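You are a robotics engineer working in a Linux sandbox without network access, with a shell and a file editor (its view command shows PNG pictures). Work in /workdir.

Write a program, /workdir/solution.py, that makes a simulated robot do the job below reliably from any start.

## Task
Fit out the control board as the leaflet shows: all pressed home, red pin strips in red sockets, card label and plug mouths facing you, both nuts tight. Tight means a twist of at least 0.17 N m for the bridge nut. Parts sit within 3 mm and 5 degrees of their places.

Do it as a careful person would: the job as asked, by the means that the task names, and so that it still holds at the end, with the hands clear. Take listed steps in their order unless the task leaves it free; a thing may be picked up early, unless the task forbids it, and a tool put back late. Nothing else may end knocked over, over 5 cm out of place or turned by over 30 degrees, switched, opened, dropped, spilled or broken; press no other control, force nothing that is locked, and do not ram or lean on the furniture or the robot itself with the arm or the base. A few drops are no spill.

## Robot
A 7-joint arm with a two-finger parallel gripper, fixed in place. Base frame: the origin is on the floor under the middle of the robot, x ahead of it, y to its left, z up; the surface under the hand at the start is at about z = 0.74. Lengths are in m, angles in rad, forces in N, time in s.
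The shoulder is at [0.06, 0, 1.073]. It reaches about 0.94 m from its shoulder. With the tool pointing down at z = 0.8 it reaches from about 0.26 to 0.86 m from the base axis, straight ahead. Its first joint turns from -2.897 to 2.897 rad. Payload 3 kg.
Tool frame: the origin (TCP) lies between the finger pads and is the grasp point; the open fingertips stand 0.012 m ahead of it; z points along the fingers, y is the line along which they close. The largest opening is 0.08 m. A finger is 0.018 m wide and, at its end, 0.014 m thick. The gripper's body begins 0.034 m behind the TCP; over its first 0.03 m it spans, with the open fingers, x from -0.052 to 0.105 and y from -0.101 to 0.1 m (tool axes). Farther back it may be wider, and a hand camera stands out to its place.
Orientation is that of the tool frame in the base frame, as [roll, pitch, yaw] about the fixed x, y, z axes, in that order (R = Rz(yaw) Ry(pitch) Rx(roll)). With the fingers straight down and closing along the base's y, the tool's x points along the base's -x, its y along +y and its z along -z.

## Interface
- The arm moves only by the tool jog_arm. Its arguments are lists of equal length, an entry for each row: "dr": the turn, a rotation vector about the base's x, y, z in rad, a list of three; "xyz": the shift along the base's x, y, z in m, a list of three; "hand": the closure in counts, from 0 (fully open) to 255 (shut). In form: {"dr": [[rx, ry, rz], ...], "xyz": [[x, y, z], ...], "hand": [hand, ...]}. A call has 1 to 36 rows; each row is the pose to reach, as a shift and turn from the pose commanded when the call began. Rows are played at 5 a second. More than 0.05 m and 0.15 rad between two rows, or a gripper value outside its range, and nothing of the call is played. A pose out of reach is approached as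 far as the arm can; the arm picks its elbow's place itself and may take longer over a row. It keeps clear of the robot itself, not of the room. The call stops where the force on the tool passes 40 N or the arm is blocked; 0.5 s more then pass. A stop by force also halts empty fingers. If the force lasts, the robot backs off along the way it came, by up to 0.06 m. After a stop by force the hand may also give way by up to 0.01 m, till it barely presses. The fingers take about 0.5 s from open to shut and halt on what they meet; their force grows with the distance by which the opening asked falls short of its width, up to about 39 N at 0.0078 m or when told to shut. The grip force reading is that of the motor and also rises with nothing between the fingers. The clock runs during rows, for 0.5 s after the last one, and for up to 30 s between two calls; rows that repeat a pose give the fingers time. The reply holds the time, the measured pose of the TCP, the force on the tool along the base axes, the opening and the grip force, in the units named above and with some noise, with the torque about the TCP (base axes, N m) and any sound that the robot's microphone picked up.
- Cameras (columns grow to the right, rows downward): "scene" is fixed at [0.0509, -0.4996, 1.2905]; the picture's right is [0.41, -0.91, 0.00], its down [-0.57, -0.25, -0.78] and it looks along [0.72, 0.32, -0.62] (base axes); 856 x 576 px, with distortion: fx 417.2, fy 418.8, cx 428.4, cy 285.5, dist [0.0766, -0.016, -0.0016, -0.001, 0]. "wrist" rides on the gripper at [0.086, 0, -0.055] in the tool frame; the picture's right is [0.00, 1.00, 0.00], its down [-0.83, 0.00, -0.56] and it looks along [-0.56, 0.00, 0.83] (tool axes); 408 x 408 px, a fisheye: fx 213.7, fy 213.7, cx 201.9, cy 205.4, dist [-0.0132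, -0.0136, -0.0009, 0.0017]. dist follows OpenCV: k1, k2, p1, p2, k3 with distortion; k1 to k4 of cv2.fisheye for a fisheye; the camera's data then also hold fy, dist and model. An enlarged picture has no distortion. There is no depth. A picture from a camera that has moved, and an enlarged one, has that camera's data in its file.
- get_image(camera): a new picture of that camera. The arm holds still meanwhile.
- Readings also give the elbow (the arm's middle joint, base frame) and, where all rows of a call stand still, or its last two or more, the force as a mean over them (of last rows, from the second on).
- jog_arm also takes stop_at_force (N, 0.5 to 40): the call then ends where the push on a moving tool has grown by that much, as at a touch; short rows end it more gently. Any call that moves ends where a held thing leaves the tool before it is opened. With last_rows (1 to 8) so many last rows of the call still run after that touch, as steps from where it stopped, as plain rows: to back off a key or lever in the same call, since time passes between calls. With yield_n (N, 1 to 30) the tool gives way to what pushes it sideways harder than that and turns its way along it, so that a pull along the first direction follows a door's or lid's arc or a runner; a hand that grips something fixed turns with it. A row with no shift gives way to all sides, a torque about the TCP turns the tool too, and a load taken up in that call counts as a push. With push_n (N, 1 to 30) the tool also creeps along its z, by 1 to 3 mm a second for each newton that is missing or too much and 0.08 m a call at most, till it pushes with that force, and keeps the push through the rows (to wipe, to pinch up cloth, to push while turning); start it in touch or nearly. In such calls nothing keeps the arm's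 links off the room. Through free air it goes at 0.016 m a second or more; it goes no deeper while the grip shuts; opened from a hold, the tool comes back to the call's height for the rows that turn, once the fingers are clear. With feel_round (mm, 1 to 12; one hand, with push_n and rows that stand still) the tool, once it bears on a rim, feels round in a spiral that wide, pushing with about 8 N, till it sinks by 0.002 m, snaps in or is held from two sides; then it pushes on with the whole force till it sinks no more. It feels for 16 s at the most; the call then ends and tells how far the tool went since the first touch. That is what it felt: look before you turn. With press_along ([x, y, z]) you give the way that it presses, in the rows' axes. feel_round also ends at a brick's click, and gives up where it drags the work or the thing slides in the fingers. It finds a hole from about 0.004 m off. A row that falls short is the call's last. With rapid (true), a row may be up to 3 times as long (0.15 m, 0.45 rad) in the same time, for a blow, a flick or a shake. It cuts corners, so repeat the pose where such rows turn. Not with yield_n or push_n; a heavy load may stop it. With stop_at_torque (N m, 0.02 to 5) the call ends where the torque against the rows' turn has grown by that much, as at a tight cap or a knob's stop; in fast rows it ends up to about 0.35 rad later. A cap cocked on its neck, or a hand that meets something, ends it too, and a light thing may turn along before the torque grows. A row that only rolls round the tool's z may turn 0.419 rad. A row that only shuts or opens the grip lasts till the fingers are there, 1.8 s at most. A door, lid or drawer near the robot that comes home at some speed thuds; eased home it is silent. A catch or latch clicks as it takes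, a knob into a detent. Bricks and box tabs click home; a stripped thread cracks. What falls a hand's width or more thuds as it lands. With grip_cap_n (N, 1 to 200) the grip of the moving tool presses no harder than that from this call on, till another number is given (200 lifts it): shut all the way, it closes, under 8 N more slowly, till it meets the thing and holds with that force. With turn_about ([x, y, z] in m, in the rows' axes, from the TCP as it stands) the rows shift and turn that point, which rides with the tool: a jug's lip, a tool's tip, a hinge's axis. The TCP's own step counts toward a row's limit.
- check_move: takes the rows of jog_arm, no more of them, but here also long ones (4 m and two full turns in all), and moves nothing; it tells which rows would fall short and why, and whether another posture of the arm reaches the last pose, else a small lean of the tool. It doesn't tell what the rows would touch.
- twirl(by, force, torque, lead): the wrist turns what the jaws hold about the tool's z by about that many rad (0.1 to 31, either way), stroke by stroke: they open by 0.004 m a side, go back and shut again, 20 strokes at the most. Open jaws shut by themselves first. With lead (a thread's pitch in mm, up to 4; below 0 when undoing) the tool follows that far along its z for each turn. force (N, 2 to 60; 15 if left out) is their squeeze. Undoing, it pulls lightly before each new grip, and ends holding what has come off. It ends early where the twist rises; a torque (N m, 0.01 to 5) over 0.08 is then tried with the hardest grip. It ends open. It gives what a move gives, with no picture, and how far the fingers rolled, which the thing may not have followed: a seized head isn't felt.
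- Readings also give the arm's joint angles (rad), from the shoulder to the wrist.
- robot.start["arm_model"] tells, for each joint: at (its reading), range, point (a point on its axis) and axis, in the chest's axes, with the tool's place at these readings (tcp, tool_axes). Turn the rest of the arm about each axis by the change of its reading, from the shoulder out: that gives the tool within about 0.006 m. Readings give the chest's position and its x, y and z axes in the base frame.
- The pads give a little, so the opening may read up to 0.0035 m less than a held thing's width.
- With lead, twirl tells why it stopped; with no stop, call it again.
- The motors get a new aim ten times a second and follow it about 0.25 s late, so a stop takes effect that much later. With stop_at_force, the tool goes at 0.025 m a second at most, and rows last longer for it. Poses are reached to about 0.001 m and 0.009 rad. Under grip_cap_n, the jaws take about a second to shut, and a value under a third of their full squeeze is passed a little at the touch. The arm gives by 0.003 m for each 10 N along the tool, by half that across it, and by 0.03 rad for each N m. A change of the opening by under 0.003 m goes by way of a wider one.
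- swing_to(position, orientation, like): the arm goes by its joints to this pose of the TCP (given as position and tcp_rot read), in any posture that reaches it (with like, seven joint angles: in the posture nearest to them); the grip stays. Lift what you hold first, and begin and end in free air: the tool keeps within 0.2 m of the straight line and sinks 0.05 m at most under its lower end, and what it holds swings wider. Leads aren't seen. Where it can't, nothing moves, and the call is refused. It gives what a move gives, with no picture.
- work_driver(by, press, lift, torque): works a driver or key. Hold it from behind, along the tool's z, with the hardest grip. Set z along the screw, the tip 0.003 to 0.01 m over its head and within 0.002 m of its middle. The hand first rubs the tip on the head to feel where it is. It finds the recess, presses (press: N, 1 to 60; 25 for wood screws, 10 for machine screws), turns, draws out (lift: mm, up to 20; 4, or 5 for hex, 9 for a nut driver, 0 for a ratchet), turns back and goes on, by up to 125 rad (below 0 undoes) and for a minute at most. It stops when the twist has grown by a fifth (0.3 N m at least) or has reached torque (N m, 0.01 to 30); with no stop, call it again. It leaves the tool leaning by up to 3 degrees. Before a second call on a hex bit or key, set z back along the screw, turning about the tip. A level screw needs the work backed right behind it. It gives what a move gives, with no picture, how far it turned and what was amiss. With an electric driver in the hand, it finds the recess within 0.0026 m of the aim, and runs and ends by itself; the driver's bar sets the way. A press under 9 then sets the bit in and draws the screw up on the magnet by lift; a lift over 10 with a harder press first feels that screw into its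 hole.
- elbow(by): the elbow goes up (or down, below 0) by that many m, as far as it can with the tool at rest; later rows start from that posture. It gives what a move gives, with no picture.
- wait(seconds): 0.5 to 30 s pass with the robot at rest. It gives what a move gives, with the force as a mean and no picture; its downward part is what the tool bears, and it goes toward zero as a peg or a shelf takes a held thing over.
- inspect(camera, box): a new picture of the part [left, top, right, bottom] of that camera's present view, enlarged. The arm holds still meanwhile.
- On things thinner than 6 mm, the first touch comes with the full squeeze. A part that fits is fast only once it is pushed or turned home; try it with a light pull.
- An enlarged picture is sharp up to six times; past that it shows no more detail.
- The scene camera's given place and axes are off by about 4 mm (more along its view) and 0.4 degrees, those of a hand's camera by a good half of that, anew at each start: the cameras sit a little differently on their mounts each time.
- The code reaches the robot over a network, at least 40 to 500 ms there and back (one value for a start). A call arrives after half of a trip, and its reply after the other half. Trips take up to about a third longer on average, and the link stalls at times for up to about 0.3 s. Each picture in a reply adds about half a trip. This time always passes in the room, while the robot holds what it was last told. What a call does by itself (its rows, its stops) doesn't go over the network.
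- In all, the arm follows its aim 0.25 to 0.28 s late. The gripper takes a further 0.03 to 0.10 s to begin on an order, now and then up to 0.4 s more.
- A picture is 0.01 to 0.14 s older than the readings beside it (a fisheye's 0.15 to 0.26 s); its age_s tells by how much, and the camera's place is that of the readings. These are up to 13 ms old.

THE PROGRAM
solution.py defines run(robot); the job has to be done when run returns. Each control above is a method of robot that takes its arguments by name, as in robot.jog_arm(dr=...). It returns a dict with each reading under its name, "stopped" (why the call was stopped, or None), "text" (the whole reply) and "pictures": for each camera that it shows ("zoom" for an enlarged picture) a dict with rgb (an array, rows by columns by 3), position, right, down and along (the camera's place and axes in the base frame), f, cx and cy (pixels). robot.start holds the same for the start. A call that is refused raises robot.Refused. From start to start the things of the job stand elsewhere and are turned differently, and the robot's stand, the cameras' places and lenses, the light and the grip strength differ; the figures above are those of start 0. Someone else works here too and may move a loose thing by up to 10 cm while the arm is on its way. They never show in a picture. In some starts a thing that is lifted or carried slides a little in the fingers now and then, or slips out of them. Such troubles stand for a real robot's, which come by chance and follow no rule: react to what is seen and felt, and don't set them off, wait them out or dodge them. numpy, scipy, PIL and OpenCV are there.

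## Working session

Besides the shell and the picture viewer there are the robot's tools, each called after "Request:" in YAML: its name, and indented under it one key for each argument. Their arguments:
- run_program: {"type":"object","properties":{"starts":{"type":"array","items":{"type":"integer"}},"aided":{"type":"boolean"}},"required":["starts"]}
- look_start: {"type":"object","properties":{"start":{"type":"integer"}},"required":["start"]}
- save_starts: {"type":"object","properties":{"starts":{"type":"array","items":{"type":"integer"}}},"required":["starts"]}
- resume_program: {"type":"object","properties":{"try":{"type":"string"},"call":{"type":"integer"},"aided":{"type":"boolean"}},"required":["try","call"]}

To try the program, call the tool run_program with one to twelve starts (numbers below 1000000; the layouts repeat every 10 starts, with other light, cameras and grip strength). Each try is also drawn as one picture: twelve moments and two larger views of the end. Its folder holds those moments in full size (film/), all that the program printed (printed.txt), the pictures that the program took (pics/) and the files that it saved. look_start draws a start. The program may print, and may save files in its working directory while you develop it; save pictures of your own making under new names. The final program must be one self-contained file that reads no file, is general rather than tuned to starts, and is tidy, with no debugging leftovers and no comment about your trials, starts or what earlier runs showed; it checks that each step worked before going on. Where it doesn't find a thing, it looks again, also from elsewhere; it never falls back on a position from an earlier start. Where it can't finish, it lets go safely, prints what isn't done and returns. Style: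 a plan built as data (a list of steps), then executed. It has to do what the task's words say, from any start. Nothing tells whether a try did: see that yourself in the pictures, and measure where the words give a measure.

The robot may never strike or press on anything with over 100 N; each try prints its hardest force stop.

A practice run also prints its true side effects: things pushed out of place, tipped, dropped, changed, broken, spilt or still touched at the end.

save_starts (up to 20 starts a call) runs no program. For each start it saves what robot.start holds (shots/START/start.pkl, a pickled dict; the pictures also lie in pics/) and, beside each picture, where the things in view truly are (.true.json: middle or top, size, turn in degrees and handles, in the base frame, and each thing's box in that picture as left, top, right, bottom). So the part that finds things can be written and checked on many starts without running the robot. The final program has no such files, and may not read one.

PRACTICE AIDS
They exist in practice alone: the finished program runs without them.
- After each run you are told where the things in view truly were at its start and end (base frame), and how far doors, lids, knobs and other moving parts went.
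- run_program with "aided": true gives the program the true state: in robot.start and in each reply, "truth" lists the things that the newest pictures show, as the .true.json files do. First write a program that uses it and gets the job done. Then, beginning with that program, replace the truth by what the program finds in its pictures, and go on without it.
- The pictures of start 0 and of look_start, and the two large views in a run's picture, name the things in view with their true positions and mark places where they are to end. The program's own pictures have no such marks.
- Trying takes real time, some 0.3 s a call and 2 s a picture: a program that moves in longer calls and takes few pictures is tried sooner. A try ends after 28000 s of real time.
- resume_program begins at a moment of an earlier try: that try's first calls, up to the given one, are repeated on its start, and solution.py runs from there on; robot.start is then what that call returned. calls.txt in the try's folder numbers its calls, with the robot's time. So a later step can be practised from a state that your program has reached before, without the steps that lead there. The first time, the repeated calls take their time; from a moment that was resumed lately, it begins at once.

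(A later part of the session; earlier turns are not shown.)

```bash
cd /workdir && cat src/45_world.py src/50_arm.py
```

```text
# ---------------------------------------------------------------- what stands where

MAP_CORNER, MAP_SIZE, TALL = np.array([0.1, -0.85]), (1050, 1700), 3.0
RESTING = 0.7 * MM  # things seem to rest this much above what bears them


class Heights:
    """A map, by the mm, of how high things rise; walls and shelves beyond the table count as tall."""

    def __init__(self, table, level, things):
        self.map = np.full(MAP_SIZE, TALL, np.float32)
        self.map[:int((table[:, 0].min() + 0.1 - MAP_CORNER[0]) / MM)] = level
        middle = table.mean(0)
        cv2.fillConvexPoly(self.map, self.cells(table + 0.02 * unit(middle - table))[:, ::-1], level)
        slabs = [slab for thing in things for slab in self.slabs(thing)]
        for top, corners in sorted(slabs, key=lambda slab: slab[0]):
            cv2.fillConvexPoly(self.map, cv2.convexHull(self.cells(corners, 16)[:, ::-1]), float(top), shift=4)

    @staticmethod
    def slabs(thing):
        """A thing's solids, sliced so that each slice has a nearly level top."""
        doubt = 0 if thing.exact else 2 * MM
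        for solid in thing.kind.solids:
            corners, size = solid.corners, solid.hi - solid.lo
            rise = np.abs(thing.T[2, :3])
            axis = np.argmax(np.where(rise < 0.98, size * rise, 0))
            cuts = np.linspace(solid.lo[axis], solid.hi[axis], int(size[axis] * rise[axis] * (rise[axis] < 0.98) / (3 * MM)) + 2)
            for a, b in zip(cuts, cuts[1:]):
                piece = corners.copy()
                piece[:, axis] = np.clip(piece[:, axis], a, b)
                piece = apply(thing.T, piece)
                yield piece[:, 2].max() + doubt, piece + doubt * unit(piece - piece.mean(0))

    @staticmethod
    def cells(points, fine=1):
        return np.round((points[..., :2] - MAP_CORNER) * (fine / MM)).astype(np.int32)

    def at(self, points, grown=None):
        i, j = np.moveaxis(self.cells(points), -1, 0)
        return (self.map if grown is None else grown)[np.clip(i, 0, MAP_SIZE[0] - 1), np.clip(j, 0, MAP_SIZE[1] - 1)]

    def grown(self, mm):
        return cv2.dilate(self.map, np.ones((2 * mm + 1,) * 2, np.uint8))

    @cached_property
    def near(self):
        return self.grown(1)

    @cached_property
    def wide(self):
        return self.grown(4) + 1.5 * MM

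    @cached_property
    def far(self):
        return self.grown(16) + 12 * MM

    def gap(self, points, grown=None):
        """How far the points could all sink before one touches."""
        return (points[..., 2] - self.at(points, grown)).min(-1)


class World:
    def __init__(self):
        self.table, self.level = rectangle(200, 1100, -750, 750)[:, :2], 0.74
        self.fixtures, self.loose, self.fitted = {}, [], []
        self.maps = {}

    @property
    def things(self):
        return [*self.fixtures.values(), *self.fitted, *self.loose]

    def place(self, kind, T, exact=False):
        """Note where a fixture stands; what has been fitted goes with the board."""
        if kind is BOARD:
            for thing in self.fitted:
                thing.T = T @ inverse(self.fixtures[BOARD].T) @ thing.T
        self.fixtures[kind] = Thing(kind, T, exact)

    def heights(self, *without):
        things = [thing for thing in self.things if thing not in without]
        key = b"".join(thing.T.tobytes() + bytes(int(thing.exact)) for thing in things)
        if key not in self.maps:
            self.maps = dict(list(self.maps.items())[-1:] + [(key, Heights(self.table, self.level, things))])
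        return self.maps[key]

    def screens(self, point, *without):
        """The solids of other things that stand near enough to a point to hide some of it."""
        screens = []
        for thing in self.things:
            lo, hi = thing.kind.shape.core
            local = apply(inverse(thing.T), point)
            near = norm(np.maximum(np.maximum(lo - local, local - hi), 0)) < (0.3 if thing.kind is LEAFLET else 0.06)
            if near.any() and thing not in without:
                screens.append((thing.T, lo[near], hi[near]))
        return screens

    def floor(self, point):
        """The height of the table, tray or board under a point."""
        for thing in self.fixtures.values():
            base, local = thing.kind.solids[0], apply(inverse(thing.T), point)
            if thing.kind is not LEAFLET and (local > base.lo)[:2].all() and (local < base.hi)[:2].all():
                return thing.T[2, 3] + base.hi[2]
        return self.level

    def holders(self, kind):
        """Poses of a kind with its tips at the mouths of its holders, and how deep each holder is."""
        tray_pose = self.fixtures[FITTINGS_TRAY].T
        return [(tray_pose @ pose(p=np.array([x, y, top]) * MM), min(top - TRAY_FLOOR, kind.tongue) * MM)
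                for x, y, _, _, top in kind.holders]

    def identify(self, kinds, point, views, *without):
        """Each plausible kind's best match near a point, the best first."""
        patches, screens = [Patch(view, point) for view in views], self.screens(point, *without)
        floor, heights = self.floor(point) + RESTING, self.heights(*self.loose)
        hued = [kind for kind in kinds if kind not in COLOURLESS
                and max(patch.area(kind.solids[0].colour) for patch in patches) > 12]
        matches = []
        for group in (hued, [kind for kind in kinds if kind in COLOURLESS]):
            rated = [(kind, guesses(kind, patches, floor, 3)) for kind in group]
            for kind, found in rated:
                held = [shifted(T, -depth * UP) for T, depth in self.holders(kind)]
                starts = [T for T in held if norm(apply(T, kind.shape.middle) - point) < 20 * MM]
                starts += [T for T, score in found if score > 0.55 * max(score for _, found in rated for _, score in found)]
                if starts:
                    matches.append((kind, best_match(kind, starts, views, screens,
                                                     lambda T: len(views) * likelihood(kind, T, heights, floor))))
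            if any(m.good and m.colour > 0.7 for _, m in matches):
                break
        return sorted(matches, key=lambda found: -found[1].score * found[1].edges)

    def free_spots(self, *without, avoid=()):
        """Places on the bare table within easy reach, the roomiest first."""
        heights, step = self.heights(*without), 10
        free = (heights.wide[::step, ::step] < self.level + 2 * MM).astype(np.uint8)
        for point in avoid:
            cv2.circle(free, (heights.cells(point)[::-1] // step).tolist(), 3, 0, -1)
        cells = np.stack(np.meshgrid(*map(np.arange, free.shape), indexing="ij"), -1) * step * MM + MAP_CORNER
        room = np.minimum(cv2.distanceTransform(free, cv2.DIST_L2, 5) * step * MM, 0.13)
        worth = room - 0.25 * np.abs(norm(cells) - 0.5) - 0.05 * np.abs(cells[..., 1])
        worth[(inset_in(self.table, cells) < 0.08) | (room < 0.04) | (norm(cells) > 0.72)] = -1
        while worth.max() > -1:
            spot = cells.reshape(-1, 2)[worth.argmax()]
            worth[norm(cells - spot) < 0.12] = -1
            yield np.r_[spot, self.level]


def likelihood(kind, T, heights, floor):
    """A bonus for standing upright, less what speaks against a pose that floats or is sunk in the ground."""
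    points = apply(T, kind.shape.corners)
    floating = heights.gap(apply(T, kind.shape.cloud), heights.near) - 2 * MM
    sunk = floor - points[:, 2].min() - 2 * MM
    return 12 * (T[2, 2] > 0.999) - 15 * np.clip(max(floating, sunk) / MM, 0, 4)


def overlap(a, b):
    """Whether two things would take up much the same room."""
    for one, other in ((a, b), (b, a)):
        local = apply(inverse(other.T) @ one.T, one.kind.shape.skin)
        corners = other.kind.shape.corners
        if ((local > corners.min(0)) & (local < corners.max(0))).all(1).mean() > 0.2:
            return True
    return False


# ---------------------------------------------------------------- the arm's reach and bulk

WIDEST = 0.08
FINGER_POINTS = np.vstack([shell(PAD, 2.5 * MM)] + [shell(solid, 4 * MM) for solid in FINGER[1:]])
BODY_POINTS = np.vstack([shell(solid, 8 * MM) for solid in HAND] + [shell(WRIST, 16 * MM)])
BALL = sphere(60)


def downward(yaw, pitch=0):
    """The tool pointing down with its camera looking toward yaw; pitch leans the hand that way and lifts the camera."""
    return turn("z", yaw) @ turn("y", pitch) @ np.diag([-1.0, 1, -1])


def yaw_of(T):
    return heading(T[:3, 1]) - 90


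def finger_points(*openings):
    return np.vstack([(FINGER_POINTS + [0, opening / 2, 0]) * [1, side, 1] for opening in openings for side in SIDES])


def hand_gap(T, heights, fingers):
    """How far the hand could sink before it touches something."""
    return min(heights.gap(apply(T, fingers), heights.near), heights.gap(apply(T, BODY_POINTS), heights.wide))


class Chain:
    """The arm's joints."""

    def __init__(self, start):
        model, chest = start["arm_model"], pose(np.array(start["chest axes"]).T, start["chest position"])
        self.zero, (self.lo, self.hi) = np.array(model["at"]), np.array(model["range"]).T + [[0.1], [-0.1]]
        self.lo[3] = 0.7    # keeps the elbow from stretching
        self.points, self.axes = apply(chest, model["point"]), unit(np.array(model["axis"]) @ chest[:3, :3].T)
        self.tool = chest @ pose(Rotation.from_matrix(np.array(model["tool_axes"]).T).as_matrix(), model["tcp"])

    def forward(self, q):
        """The tool's pose, and each joint's point and axis."""
        R, shift, (points, axes) = np.eye(3), np.zeros(3), np.empty((2, 7, 3))
        for k in range(7):
            points[k], axes[k] = R @ self.points[k] + shift, R @ self.axes[k]
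            R = R @ rotmat(self.axes[k] * (q[k] - self.zero[k]))
            shift = points[k] - R @ self.points[k]
        return pose(R, shift) @ self.tool, points, axes

    def solve(self, goal, q):
        """Joint angles near q for a pose, with the elbow as upright as may be, and the error that is left."""
        weight = np.array([1, 1, 1, 0.25, 0.25, 0.25])
        for k in range(40):
            T, points, axes = self.forward(q)
            error = np.r_[goal[:3, 3] - T[:3, 3], rotvec(goal[:3, :3] @ T[:3, :3].T)] * weight
            J = np.c_[np.cross(axes, T[:3, 3] - points), axes].T * weight[:, None]
            pull, free = -q * [0, 0, 0.7, 0, 0.05, 0, 0] * (k < 20), np.ones(7)
            for _ in range(3):
                part = J * free
                step = pull * free + part.T @ np.linalg.solve(part @ part.T + 1e-4 * np.eye(6), error - part @ pull)
                stuck = ((q <= self.lo) & (step < 0)) | ((q >= self.hi) & (step > 0))
                if not stuck.any():
                    break
                free[stuck] = 0
            q = np.clip(q + step * min(1, 0.4 / (np.abs(step).max() + 1e-9)), self.lo, self.hi)
            if np.abs(step).max() < 2e-3:
                break
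        return q, norm(error)

    def posture(self, goal):
        """Easy joint angles for a pose, or None."""
        azimuth = np.radians(heading(goal[:3, 3] - self.points[0]))
        middle = (self.lo[6] + self.hi[6]) / 2
        roll = middle + wrapped(azimuth - np.radians(yaw_of(goal)) - middle, 2 * np.pi)
        for other in (0, np.sign(middle - roll) * 2 * np.pi * (abs(roll - middle) > 2.2))[:1 + (abs(roll - middle) > 2.2)]:
            q, error = self.solve(goal, np.clip([azimuth, 0.4, 0, 2, 0, 0.8, roll + other], self.lo, self.hi))
            if error < MM and abs(q[2]) < 0.5 and self.lo[6] + 0.1 < q[6] < self.hi[6] - 0.1:
                return q
        return None

    def bulk(self, q):
        """Points on the forearm and the wrist."""
        _, points, axes = self.forward(q)
        middles = [*np.linspace(points[3], points[4], 6), *(points[5] + 0.065 * side * axes[5] for side in SIDES)]
        return (np.array(middles)[:, None] + 0.06 * BALL).reshape(-1, 3)

    def reaches(self, goal, heights):
        q = self.posture(goal)
        return q is not None and heights.gap(self.bulk(q), heights.wide) > 0


# ---------------------------------------------------------------- driving the arm

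ROW_SHIFT, ROW_TURN, SWING_HEIGHT = 0.04, 7, 0.16


def straight(A, B, step=ROW_SHIFT):
    count = int(max(norm(B[:3, 3] - A[:3, 3]) / step, degrees_apart(A, B) / ROW_TURN)) + 1
    return [blend(A, B, k / count) for k in range(1, count + 1)]


class Arm:
    def __init__(self, robot, world):
        self.robot, self.world, self.reading = robot, world, robot.start
        self.chain, self.camera = Chain(robot.start), Camera(robot.start["pictures"]["wrist"], self.T)
        self.asked = self.opening   # the opening that the hand is told to keep
        self.load = None            # the thing in the hand, with its pose in the tool's frame

    @property
    def T(self):
        return pose(Rotation.from_euler("xyz", self.reading["tcp_rot"]).as_matrix(), self.reading["position"])

    @property
    def q(self):
        return np.array(self.reading["joint angles"])

    @property
    def opening(self):
        return self.reading["opening"]

    def jog(self, rows, **options):
        """Play poses as rows, in as many calls as that takes; says why it was stopped, if it was."""
        while rows:
            T = self.T
            count = next((k for k, row in enumerate(rows) if k == 36 or degrees_apart(row, T) > 140), len(rows))
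            if degrees_apart(rows[0], T) > 8.5 or norm(rows[0][:3, 3] - T[:3, 3]) > 0.049:
                return "the arm fell short"
            self.reading = self.robot.jog_arm(
                xyz=[(row[:3, 3] - T[:3, 3]).tolist() for row in rows[:count]],
                dr=[rotvec(row[:3, :3] @ T[:3, :3].T).tolist() for row in rows[:count]],
                hand=[int(round(255 * np.clip(1 - self.asked / WIDEST, 0, 1)))] * count, **options)
            rows = [] if self.reading["stopped"] else rows[count:]
        return self.reading["stopped"]

    def play(self, rows, **options):
        stopped = self.jog(rows, **options)
        if stopped:
            raise Trouble(stopped)

    def rest(self, rows=2, **options):
        self.play([self.T] * rows, **options)

    def line(self, goal, step=ROW_SHIFT, **options):
        self.play(straight(self.T, goal, step) + [goal], **options)

    def rise(self, height, step=ROW_SHIFT):
        self.line(shifted(self.T, height * UP), step)

    def settle(self, goal):
        """Take out what the last move left undone."""
        for _ in range(3):
            if norm(goal[:3, 3] - self.T[:3, 3]) > 0.35 * MM or degrees_apart(goal, self.T) > 0.4:
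                self.play(straight(self.T, goal, 5 * MM) + [goal] * 2)
        if norm(goal[:3, 3] - self.T[:3, 3]) > 3 * MM:
            raise Trouble("the arm fell short")

    def open_to(self, opening):
        self.asked = opening
        self.rest(5)

    def push(self, force, rows, **options):
        """Bear down with a force while giving way sideways; says whether something snapped in."""
        self.rest(rows, push_n=force, yield_n=1, press_along=[0, 0, -1], **options)
        return any(sound in str(self.reading.get("heard")) for sound in ("snap", "click"))

    def swing(self, goal, q):
        angles = Rotation.from_matrix(goal[:3, :3]).as_euler("xyz")
        try:
            self.reading = self.robot.swing_to(position=goal[:3, 3].tolist(), orientation=angles.tolist(), like=q.tolist())
        except self.robot.Refused:
            return
        if self.reading["stopped"]:
            raise Trouble(self.reading["stopped"])

    def outline(self):
        """Points on the hand and on what it holds."""
        points = [finger_points(self.opening, max(self.asked, self.opening))[::5], BODY_POINTS]
        if self.load:
            points.append(apply(self.load.T, self.load.kind.shape.cloud[::3]))
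        return np.vstack(points)

    def ways(self, goal):
        """Ways to a pose, the lowest first: rows up and across, the joint angles there, and rows in and down."""
        start, base, level = self.T, self.chain.points[0], self.world.level
        short = norm((goal - start)[:2, 3]) < 0.2 and degrees_apart(start, goal) < 20 and abs(self.q[2]) < 0.4
        for height, radius in itertools.product((0.05, 0.09, 0.13)[:3 * short] + (0.17, 0.22, 0.29, 0.36), (1, 0.6, 0.45)):
            z = max(level + height, min(start[2, 3], goal[2, 3]))
            ups = [shifted(T, max(z - T[2, 3], 0) * UP) for T in (start, goal)]
            outs = [(T[:3, 3] - base) * [1, 1, 0] for T in ups]
            a, b = [shifted(T, -unit(out) * max(norm(out) - radius, 0)) for T, out in zip(ups, outs)]
            if not short and self.world.heights().gap(apply(b, BODY_POINTS), self.world.heights().far) < 0.09:
                continue
            qa, qb = self.chain.solve(a, self.q)[0], self.chain.posture(b)
            if qb is None:
                continue
            turns = [self.chain.forward(qa + share * (qb - qa))[0] for share in np.linspace(0, 1, 9)]
            count = int(max(norm((b - a)[:3, 3]) / ROW_SHIFT, 8 * max(map(degrees_apart, turns, turns[1:])) / ROW_TURN)) + 1
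            across = [pose(self.chain.forward(qa + k / count * (qb - qa))[0][:3, :3], a[:3, 3] + k / count * (b - a)[:3, 3])
                      for k in range(1, count)]
            out = straight(start, ups[0]) + [ups[0]] + straight(ups[0], a) + across + [b]
            yield out, qb, straight(b, ups[1]) + [ups[1]] + straight(ups[1], goal), out[len(straight(start, ups[0])):] + straight(b, ups[1])

    def travel(self, goal):
        """Go to a pose by the lowest way that keeps well clear of everything."""
        heights, points = self.world.heights(), self.outline()
        way = next((way for grown in (heights.far, heights.wide) for way in self.ways(goal)
                    if all(heights.gap(apply(T, points), grown) > 5 * MM for T in way[3])), None)
        if way is None:
            raise Trouble("no clear way for the arm")
        out, q, down, _ = way
        stopped = self.jog(out)
        if stopped and "short" not in stopped:
            raise Trouble(stopped)
        if np.abs(self.q - q).max() > 0.35 and out[-1][2, 3] > self.world.level + SWING_HEIGHT:
            sweep = [self.chain.forward(self.q + share * (q - self.q))[0] for share in np.linspace(0, 1, 12)]
            if all(heights.gap(apply(T, points), heights.far) > 0.035 for T in sweep):
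                self.swing(out[-1], q)
        if norm((self.T - out[-1])[:3, 3]) > 0.01 or degrees_apart(self.T, out[-1]) > 2:
            raise Trouble("the arm fell short")
        self.play([row for row in down if norm((row - out[-1])[:3, 3]) > MM] + [goal] * 2)

    def wide_view(self):
        picture = self.robot.get_image(camera="wrist")["pictures"]["wrist"]
        return View(self.camera.undistorted(picture), self.camera, self.opening)

    def close_view(self, point, radius=32 * MM):
        reply = self.robot.inspect(camera="wrist", box=self.camera.box(self.T, point, radius))
        return View(reply["pictures"]["zoom"], self.camera, self.opening)
```

```bash
cd /workdir && cat src/55_look.py src/60_plan.py src/90_job.py
```

```text
# ---------------------------------------------------------------- looking round

KIT = [BLUE_DRIVER] * 4 + [GOLD_DRIVER] * 2 + FUSES + [PLUG] * 3 + [STICK, CARD, RADIO, RELAY, NUT, NUT]
SURVEY_HEIGHT, TILE = 0.36, 0.23
CALIBRATION_STOPS = [  # the hand's yaw and pitch; the azimuth, slant and length of the line of sight
    (0, 0, 50, 36, 0.25), (0, 0, -50, 36, 0.25), (0, 25, 0, 15, 0.16), (0, 0, 0, 44, 0.19),
    (90, 0, 45, 32, 0.22), (160, 20, 160, 15, 0.25), (-90, 0, -45, 32, 0.22)]


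@dataclass(eq=False)
class Place:
    """A point that is to be seen closely from several sides."""
    point: np.ndarray
    views: list = field(default_factory=list)
    wanted: int = 2
    radius: float = 32 * MM


def merged(points, reach=19 * MM):
    """One point for each huddle of points."""
    huddles = []
    for point in points:
        near = next((huddle for huddle in huddles if norm((np.mean(huddle, 0) - point)[:2]) < reach), None)
        if near is None:
            huddles.append([point])
        else:
            near.append(point)
    return [np.mean(huddle, 0) for huddle in huddles]


class Lookout:
    """Keeps the world in step with what the wrist camera shows."""

    def __init__(self, arm):
        self.arm, self.world, self.camera = arm, arm.world, arm.camera
        self.surveys = 0

    def missing(self):
        kinds = KIT + [BRIDGE]
        for thing in self.world.loose + self.world.fitted:
            kinds.remove(thing.kind)
        return kinds

    def aimed(self, R, point, azimuth, slant, distance):
        """The tool's pose for a line of sight that falls on a point, slanting from the vertical toward an azimuth."""
        sight = np.sin(np.radians(slant)) * bearing(azimuth) - np.cos(np.radians(slant)) * UP
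        return pose(R, point - distance * sight - R @ self.camera.mount[:3, 3])

    def roomy(self, T):
        heights = self.world.heights()
        return heights.gap(apply(T, self.arm.outline()), heights.far) > 10 * MM and self.arm.chain.reaches(T, heights)

    def sweep(self):
        """Wide views and enlarged tiles of the whole table, each time from somewhat elsewhere."""
        offset = np.array([(0, 0), (0.07, 0.07), (0.03, -0.07)][self.surveys % 3])
        self.surveys += 1
        wide, tiles, side = [], [], np.sign(self.arm.T[1, 3] + 1e-9)
        for x, rows, way in ((0.40, (0.39, 0.62), side), (0.62, (0.85,), -side)):
            for y in way * TILE * np.array([2, 0, -2]):
                self.arm.travel(pose(downward(0), (*(offset + (x, 0.9 * y)), self.world.level + SURVEY_HEIGHT)))
                wide.append(self.arm.wide_view())
                tiles += [self.arm.close_view(np.array([row, y + k * TILE / 2, self.world.level]), 0.56 * TILE)
                          for row in rows for k in SIDES]
        return wide, tiles

    def feel_level(self, tiles):
        """Learn the table's height by a light touch where it is bare."""
        arm, world = self.arm, self.world
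        avoid = [point for view in tiles for point, _ in strays(view, world.things, world.table, world.level)]
        spot = next(world.free_spots(avoid=avoid), None)
        if spot is None:
            raise Trouble("no bare spot on the table")
        arm.asked = 0
        arm.travel(pose(downward(0), spot + (FINGERTIP + 15 * MM) * UP))
        arm.push(3, 16)
        world.level = arm.T[2, 3] - FINGERTIP - 0.3 * MM
        arm.rise(0.05)
        arm.asked = WIDEST

    def calibrate(self):
        """Learn the camera's mounting errors from views of the board from all round."""
        board, views = self.world.fixtures[BOARD], []
        board.T[2, 3] = self.world.level
        for yaw, pitch, azimuth, slant, distance in CALIBRATION_STOPS:
            stops = (self.aimed(downward(yaw, pitch), board.T[:3, 3], azimuth, slant, distance + more) for more in (0, 0.05, 0.1))
            stop = next(filter(self.roomy, stops), None)
            if stop is not None:
                self.arm.travel(stop)
                views += [self.arm.close_view(apply(board.T, [0.055 * k, 0, 0.015]), 0.045) for k in SIDES]
        for spreads in (2 * ROUGH, 1.4 * ROUGH, ROUGH, FINE):
            board.T = fit_camera(self.camera, BOARD.shape, board.T, views, spreads)
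        board.exact = match(BOARD.shape, board.T, views).edges > 0.7
        if not board.exact:
            raise Trouble("the camera's views of the board don't agree")

    def refit_fixtures(self, wide, tiles):
        """Find the board, trays and leaflet, or follow them where they are still about in place."""
        world = self.world
        lost = [kind for kind in (BOARD, DRIVER_TRAY, FITTINGS_TRAY, LEAFLET) if kind not in world.fixtures]
        for kind in (BOARD, DRIVER_TRAY, FITTINGS_TRAY):
            if kind not in lost and match(kind.shape, fit(kind.shape, world.fixtures[kind].T, tiles, ROUGH, ON_TABLE), tiles).edges < 0.3:
                lost.append(kind)
        if lost:
            world.table, found = find_fixtures(wide, tiles, world.level)
            for kind in lost:
                if found[kind] is None:
                    raise Trouble(f"the {kind.name} isn't in sight")
                world.place(kind, found[kind].T)
            world.place(LEAFLET_FOOT, foot_of(world.fixtures[LEAFLET], world.level).T)
        if not world.fixtures[BOARD].exact:
            self.feel_level(tiles)
            self.calibrate()
            for view in wide + tiles:
                view.correct()
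        for kind in (DRIVER_TRAY, FITTINGS_TRAY, LEAFLET):
            T = world.fixtures[kind].T
            T = shifted(T, (world.level + 7 * MM * (kind is LEAFLET) - T[2, 3]) * UP)
            world.place(kind, fit(kind.shape, T, tiles, ROUGH, ON_TABLE), exact=kind is not LEAFLET)

    def survey(self):
        """Look over the whole table and bring the list of loose things up to date."""
        world = self.world
        self.arm.asked = WIDEST
        wide, tiles = self.sweep()
        if not world.fixtures:
            self.camera.cast = colour_cast(tiles)
        self.refit_fixtures(wide, tiles)
        world.loose = [thing for thing in world.loose if self.still_there(thing, tiles)]
        if BRIDGE in self.missing():
            found = find_bridge(tiles, world.things, world.level)
            if found:
                world.loose.append(Thing(BRIDGE, found.T))
        tried = []
        while set(self.missing()) - {BRIDGE}:
            points = [point for view in tiles for point, _ in strays(view, world.things, world.table, world.level)]
            points = [np.r_[point[:2], world.floor(point) + 9 * MM] for point in points]
            points = [apply(T, kind.shape.middle - depth * UP) for kind in (CARD, STICK) if kind in self.missing()
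                      for T, depth in world.holders(kind)] + points
            points = merged([point for point in points if all(norm((point - other)[:2]) > 10 * MM for other in tried)])
            if not points:
                break
            tried += points
            places = [Place(point) for point in points]
            self.take_stock(places)
            tiles += [view for place in places for view in place.views]

    def still_there(self, thing, tiles):
        showing = [view for view in tiles if view.inside(thing.middle)]
        matches = [match(thing.kind.shape, thing.T, [view], self.world.screens(thing.middle, thing)) for view in showing]
        return any(m.edges > 0.3 and m.colour > 0.5 for m in matches)

    def serves(self, T, place, heights):
        """Whether the camera would see a place well from there, and from a new side."""
        eye = T @ self.camera.mount
        sight = place.point - eye[:3, 3]
        if not (0.15 < norm(sight) < 0.3 and 20 < degrees_between(sight, -UP) < 50):
            return False
        if degrees_between(sight, eye[:3, 2]) > 38 or (sight @ T[:3, 2]) < -sight @ T[:3, 0]:
            return False
        if any(degrees_between(sight, place.point - view.eye) < 36 for view in place.views):
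            return False
        return heights.gap(place.point - np.outer(np.arange(12, 150, 3) * MM, unit(sight))) > 4 * MM

    def vantage(self, place, places, heights):
        """A pose from which to see a place and as many of the others as may be, and the places that it serves."""
        here = self.arm.T
        for pitch, distance in ((0, 0.215), (-20, 0.24), (-35, 0.28), (20, 0.26)):
            stops = []
            for yaw in (yaw_of(here), 0, 60, -60, 120, -120, 180):
                for aside, slant in itertools.product((-60, -35, 0, 35, 60), (28, 40, 48)):
                    T = self.aimed(downward(yaw, pitch), place.point, yaw + aside, slant, distance)
                    if self.serves(T, place, heights):
                        served = [other for other in places if self.serves(T, other, heights)]
                        effort = 3 * norm((T - here)[:3, 3]) + degrees_apart(T, here) / 45 + abs(wrapped(yaw)) / 200
                        stops.append((effort - len(served) + abs(slant - 42) / 20, T, served))
            for _, T, served in sorted(stops, key=lambda stop: stop[0]):
                if self.roomy(T):
                    return T, served
        return None, []

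    def look_at(self, places, *without):
        """Give each place its close views, sharing the stops."""
        heights = self.world.heights(*without)
        while places := [place for place in places if len(place.views) < place.wanted]:
            first = min(places, key=lambda place: norm(place.point - self.arm.T[:3, 3]))
            stop, served = self.vantage(first, places, heights)
            if stop is None:
                first.wanted = len(first.views)
                continue
            self.arm.travel(stop)
            for place in served:
                place.views.append(self.arm.close_view(place.point, place.radius))

    def take_stock(self, places):
        """Look closely at places and add what lies there to the loose things; doubtful ones get more views."""
        world, found = self.world, []
        for last in (False, False, True):
            self.look_at(places)
            doubtful = []
            for place in places:
                if len(place.views) < 2 or any(norm(thing.middle - place.point) < 12 * MM for _, thing in found):
                    continue
                matches = world.identify(set(self.missing()) - {BRIDGE}, place.point, place.views)
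                if not matches or not matches[0][1].fair:
                    continue
                kind, best = matches[0]
                if best.good or last and best.edges > 0.6 and best.lead > 10:
                    found.append((best, Thing(kind, best.T, True, place.views)))
                else:
                    place.point, place.wanted = apply(best.T, kind.shape.middle), len(place.views) + 1
                    doubtful.append(place)
            places = doubtful
        for _, thing in sorted(found, key=lambda item: -item[0].score / item[0].views):
            if thing.kind in self.missing() and not any(overlap(thing, other) for other in world.loose + world.fitted):
                world.loose.append(thing)


# ---------------------------------------------------------------- choosing grips

CLEARANCE = 0.8 * MM
JAW_ROOM = {5 * MM: 0, 3 * MM: 0.6, 1.8 * MM: 1.6}  # between each open pad and the thing, and what that costs


@lru_cache(None)
def profile(kind, axis):
    """A kind seen along one of its axes: a grid of points, and how far it extends each way at each of them."""
    corners, across = kind.shape.corners, np.arange(3) != axis
    lines = [spaced(a, b, kind.shape.step / 3) if keep else [0] for a, b, keep in zip(corners.min(0), corners.max(0), across)]
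    points = np.stack(np.meshgrid(*lines), -1).reshape(-1, 3)
    lo, hi = np.full(len(points), np.inf), np.full(len(points), -np.inf)
    for solid in kind.solids:
        middle, half = (solid.lo + solid.hi) / 2, (solid.hi - solid.lo) / 2
        inside = (np.abs(points - middle) <= half)[:, across].all(1)
        depth = np.full(len(points), half[axis])
        if solid.round and axis < 2:
            depth = np.sqrt(np.maximum(half[0] ** 2 - (points - middle)[:, 1 - axis] ** 2, 0))
        lo[inside] = np.minimum(lo, middle[axis] - depth)[inside]
        hi[inside] = np.maximum(hi, middle[axis] + depth)[inside]
    return points[hi > lo], lo[hi > lo], hi[hi > lo]


@dataclass
class Pinch:
    """How the pads meet a kind when the tool stands at G in the kind's frame."""
    G: np.ndarray
    area: float = 0.0           # of the smaller of the two contacts, in mm squared
    width: float = 0.0
    centre: np.ndarray = None   # of the contacts

    @classmethod
    def at(cls, kind, G):
        axis = np.abs(G[:3, 1]).argmax()
        points, lo, hi = profile(kind, axis)
        x, z = ((points - G[:3, 3]) @ G[:3, [0, 2]]).T
        outside = np.maximum(np.abs(x) - PAD.hi[0], np.maximum(z - PAD.hi[2], PAD.lo[2] - z))
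        near, under = outside < 0.7 * MM, outside < 0
        if not under.any() or z.min() < PALM.hi[2] + 5 * MM:
            return cls(G)
        bottom, top = lo[near].min(), hi[near].max()
        touched = min(under & (hi > top - 0.6 * MM), under & (lo < bottom + 0.6 * MM), key=np.count_nonzero)
        if not touched.any() or top - bottom > WIDEST - 12 * MM:
            return cls(G)
        G = G.copy()
        G[axis, 3] = (bottom + top) / 2
        return cls(G, np.count_nonzero(touched) * (kind.step / 3) ** 2, top - bottom, points[touched].mean(0))


@lru_cache(None)
def pinches(kind, axis, degrees):
    """The fullest pinch at each offset along the pads, closing along one of a kind's axes and turned about it."""
    R = np.roll(np.eye(3), axis - 1, 0) @ turn("y", degrees)
    extent = (kind.shape.corners - kind.shape.middle) @ R
    reach = min(extent[:, 0].max(), 0.06)
    found = []
    for offset in np.linspace(-1, 1, 9) * reach:
        depths = np.arange(extent[:, 2].min() + 3 * MM, extent[:, 2].max() + 6 * MM, MM) - FINGERTIP
        options = [Pinch.at(kind, pose(R, kind.shape.middle + R @ [offset, 0, depth])) for depth in depths]
        fullest = max(option.area for option in options)
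        found += [option for option in options if option.area > 0.97 * fullest][:1]
    return found


@dataclass
class Move:
    """Take a thing with the tool at pick, and set it down so that it has the pose goal."""
    thing: Thing
    pinch: Pinch
    opening: float
    goal: np.ndarray
    onto: str
    cost: float


def tilt_of(R):
    return degrees_between(R[:3, 2], -UP)


def squared(R):
    """The nearest attitude in which one of a thing's axes is vertical."""
    axis = R[:, np.abs(R[2]).argmax()]
    return least_turn(axis, UP * np.sign(axis[2])) @ R


def resting(kind, R, spot):
    middle = R @ kind.shape.middle
    return pose(R, spot - [middle[0], middle[1], (kind.shape.corners @ R[2]).min() - RESTING])


def safe_lean(kind, R, hinge):
    """How far a kind that stands in attitude R may lean about a level hinge and still drop back on its feet."""
    corners = (kind.shape.corners - kind.shape.middle) @ R.T
    feet = corners[corners[:, 2] < corners[:, 2].min() + MM]
    return 0.62 * np.degrees(np.arctan2(np.abs(feet @ np.cross(hinge, UP)).max(), -feet[0, 2]))


class Planner:
    """Finds the next move that brings a thing nearer to its socket."""

    def __init__(self, world, chain):
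        self.world, self.chain, self.reached = world, chain, {}

    def reaches(self, T, heights):
        key = (np.round(T[:3, :3] * 40).astype(int).tobytes(), np.round(T[:3, 3] / 0.015).astype(int).tobytes())
        if key not in self.reached:
            self.reached[key] = self.chain.reaches(T, heights) and self.chain.posture(shifted(T, 0.05 * UP)) is not None
        return self.reached[key]

    def attitudes(self, thing, axes):
        """The ways of turning the tool to a thing from above: the thing's pose, the closing axis, the turn about it."""
        spins = range(0, 180, 15) if thing.kind.round and thing.tilt < 30 else (0,)
        for spin, axis in itertools.product(spins, axes):
            T = thing.T @ pose(turn("z", spin))
            closing = T[:3, axis]
            if abs(closing[2]) * np.ptp(thing.kind.shape.corners[:, axis]) < MM:
                T = turned(T, least_turn(closing, closing * [1, 1, 0]), thing.middle)
            if abs(closing[2]) < 0.45:
                for degrees in range(0, 360, 3):
                    if tilt_of(T[:3, :3] @ np.roll(np.eye(3), axis - 1, 0) @ turn("y", degrees)) < 60:
                        yield T, axis, degrees

    def search(self, thing, onto, axes, goals, worth, heights, welcome=lambda goal: True):
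        """The cheapest move to one of goals(G), which are (cost, pose); worth(pinch) is a grip's cost."""
        kind, options, best = thing.kind, [], None
        for T, axis, degrees in self.attitudes(thing, axes):
            R = np.roll(np.eye(3), axis - 1, 0) @ turn("y", degrees)
            for flip in (pose(), pose(turn("z", 180))):
                ends = sorted(goals(T, pose(R) @ flip), key=lambda end: end[0])
                if ends and hand_gap(pose(T[:3, :3] @ R @ flip[:3, :3], (0.5, 0, 0.03)), FLAT, FINGER_POINTS) > 0:
                    base = tilt_of(T[:3, :3] @ R) / 25
                    options += [(base + ends[0][0] + worth(pinch), base, T, pinch.G @ flip, pinch.width, ends)
                                for pinch in pinches(kind, axis, degrees)]
        for least, base, T, G, width, ends in sorted(options, key=lambda option: option[0]):
            if least > (best.cost - 0.2 if best else 50):
                break
            slack = 0.012 * abs((T @ G)[2, 1])
            gaps = {room: hand_gap(T @ G, heights, finger_points(width, width + 2 * (room + slack))) for room in JAW_ROOM}
            room = next(room for room in JAW_ROOM if min(gaps[room], CLEARANCE) > min(max(gaps.values()), CLEARANCE) - 0.3 * MM)
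            G = inverse(T) @ shifted(T @ G, max(CLEARANCE - gaps[room], 0) * UP)
            if worth(Pinch.at(kind, G)) > 50 or not self.reaches(T @ G, heights):
                continue
            for extra, goal in ends:
                gap = hand_gap(goal @ G, heights, finger_points(width, width + 6 * MM))
                pinch = Pinch.at(kind, inverse(goal) @ shifted(goal @ G, max(CLEARANCE - gap, 0) * UP))
                opening, cost = pinch.width + 2 * (room + slack), base + extra + worth(pinch) + JAW_ROOM[room]
                if (cost < (best.cost if best else 50) and self.reaches(goal @ pinch.G, heights)
                        and hand_gap(T @ pinch.G, heights, finger_points(pinch.width, opening)) > CLEARANCE / 2 and welcome(goal)):
                    best = Move(Thing(kind, T, thing.exact, thing.views), pinch, opening, goal, onto, cost)
                    break
        return best

    def direct(self, thing, socket, heights):
        """Straight into the socket, with a full grip across the thing's depth."""
        kind = thing.kind
        seats = [socket @ pose(turn("z", spin)) for spin in range(0, 360, 30 if kind.round else 360 if kind.handed else 180)]
        fullest = max(pinch.area for pinch in pinches(kind, 1, 180))

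        def goals(_, G):
            return [(tilt_of(G) / 10, seat) for seat in seats if tilt_of(G) < (1 if kind in (NUT, BRIDGE) else 25)]

        def worth(pinch):
            if pinch.area < 0.4 * fullest or abs(pinch.centre[0]) > 0.17 * np.ptp(kind.shape.corners[:, 0]):
                return np.inf
            return 4 * (1 - pinch.area / fullest) + abs(pinch.centre[0]) / kind.shape.step

        return self.search(thing, "socket", [1], goals, worth, heights)

    @staticmethod
    def rough(kind):
        """The cost of a grip that only has to carry the thing."""
        return lambda pinch: np.inf if pinch.area < 8 else (
            16 / np.sqrt(pinch.area) + 2 * norm(pinch.centre - kind.shape.middle) / kind.shape.radius)

    def stand_up(self, thing, _, heights):
        """Turn a lying thing a quarter, onto its feet or into its holder in the tray."""
        kind, spots = thing.kind, list(itertools.islice(self.world.free_spots(thing), 2))
        seats = [shifted(T, -depth * UP) @ pose(turn("z", spin)) for T, depth in self.world.holders(kind) for spin in (0, 180)
                 if heights.at(apply(T, kind.shape.corners * [1, 1, 0])).max() < T[2, 3] + 1.5 * MM]

        def goals(T, G):
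            hinge, found = squared(T[:3, :3]) @ G[:3, 1], []
            for way in SIDES:
                R = rotmat(way * hinge * np.pi / 2) @ squared(T[:3, :3])
                if R[2, 2] < squared(T[:3, :3])[2, 2] + 0.5:
                    continue
                holder = kind.holders and R[2, 2] > 0.9
                for lean in np.arange(0, 10 if holder else safe_lean(kind, R, hinge), 3):
                    leaning = rotmat(-way * np.radians(lean) * hinge) @ R
                    tool = leaning @ G[:3, :3]
                    if tilt_of(tool) > (42 if tool[2, 0] < 0 else 55):
                        continue
                    cost = lean / 4 + tilt_of(tool) / 25
                    if holder:
                        found += [(cost, seat @ pose(R.T @ leaning)) for seat in seats]
                    else:
                        found += [(cost + abs(yaw) / 200 + k, resting(kind, turn("z", yaw - yaw_of(tool)) @ leaning, spot))
                                  for k, spot in enumerate(spots) for yaw in (0, 45, -45, 90, -90)]
            return found

        if thing.tilt > 45:
            return self.search(thing, "holder" if kind.holders and thing.tilt < 135 else "table", range(3), goals, self.rough(kind), heights)

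    def onward(self, thing, socket, heights):
        return self.direct(thing, socket, heights) or self.stand_up(thing, socket, heights)

    def restage(self, thing, socket, heights):
        """Lay a thing on the bare table, where it can be taken the right way; with no socket, just out of the way."""
        kind, flat = thing.kind, squared(thing.T[:3, :3])
        spots = list(itertools.islice(self.world.free_spots(thing), 3))
        stages = [(k, resting(kind, turn("z", yaw) @ flat, spot)) for k, spot in enumerate(spots) for yaw in range(0, 360, 30)]
        stages = [(k, T) for k, T in stages if heights.gap(apply(T, kind.shape.cloud), heights.far) > -13 * MM]
        verdicts = {}

        def goals(T, G):
            return [(k + abs(wrapped(yaw_of(stage @ G))) / 200, stage @ inverse(pose(thing.T[:3, :3].T @ T[:3, :3]) if kind.round else pose()))
                    for k, stage in stages]

        def welcome(goal):
            if goal.tobytes() not in verdicts:
                verdicts[goal.tobytes()] = socket is None or self.onward(Thing(kind, goal, True), socket, heights)
            return verdicts[goal.tobytes()]

        if not (kind.holders and thing.tilt < 45):
            return self.search(thing, "table", range(3), goals, self.rough(kind), heights, welcome)


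class Flat:
    near = wide = None

    @staticmethod
    def gap(points, _):
        return points[:, 2].min()


FLAT = Flat()


# ---------------------------------------------------------------- the job

@dataclass(eq=False)
class Step:
    """A kind of part and its place on the board, in mm: the height of the socket's mouth, and of the part's tips once home."""
    kind: Kind
    x: float
    y: float
    mouth: float
    home: float


PLAN = [
    *[Step(BLUE_DRIVER, x, DRIVER_ROW, 21.75, 15.4) for x in (-75, -45, -15, 15)],
    *[Step(GOLD_DRIVER, x, DRIVER_ROW, 21.75, 15.4) for x in (45, 75)],
    *[Step(kind, x, FUSE_ROW, 22, 15.4) for kind, x in zip(FUSES, COLUMNS)],
    *[Step(PLUG, x, PLUG_ROW, 22, 14.4) for x in COLUMNS],
    Step(STICK, 94, -46, 20.5, 14.2),
    Step(CARD, 88, -2, 24.9, 13.5),
    Step(RADIO, 55, -42, 21.6, 15.2),
    Step(RELAY, 16, -44, 22.1, 14.8),
    Step(BRIDGE, 0, DRIVER_ROW, STUD, SHOULDER),
    *[Step(NUT, POST * side, DRIVER_ROW, STUD, 47.8) for side in SIDES],
]
```

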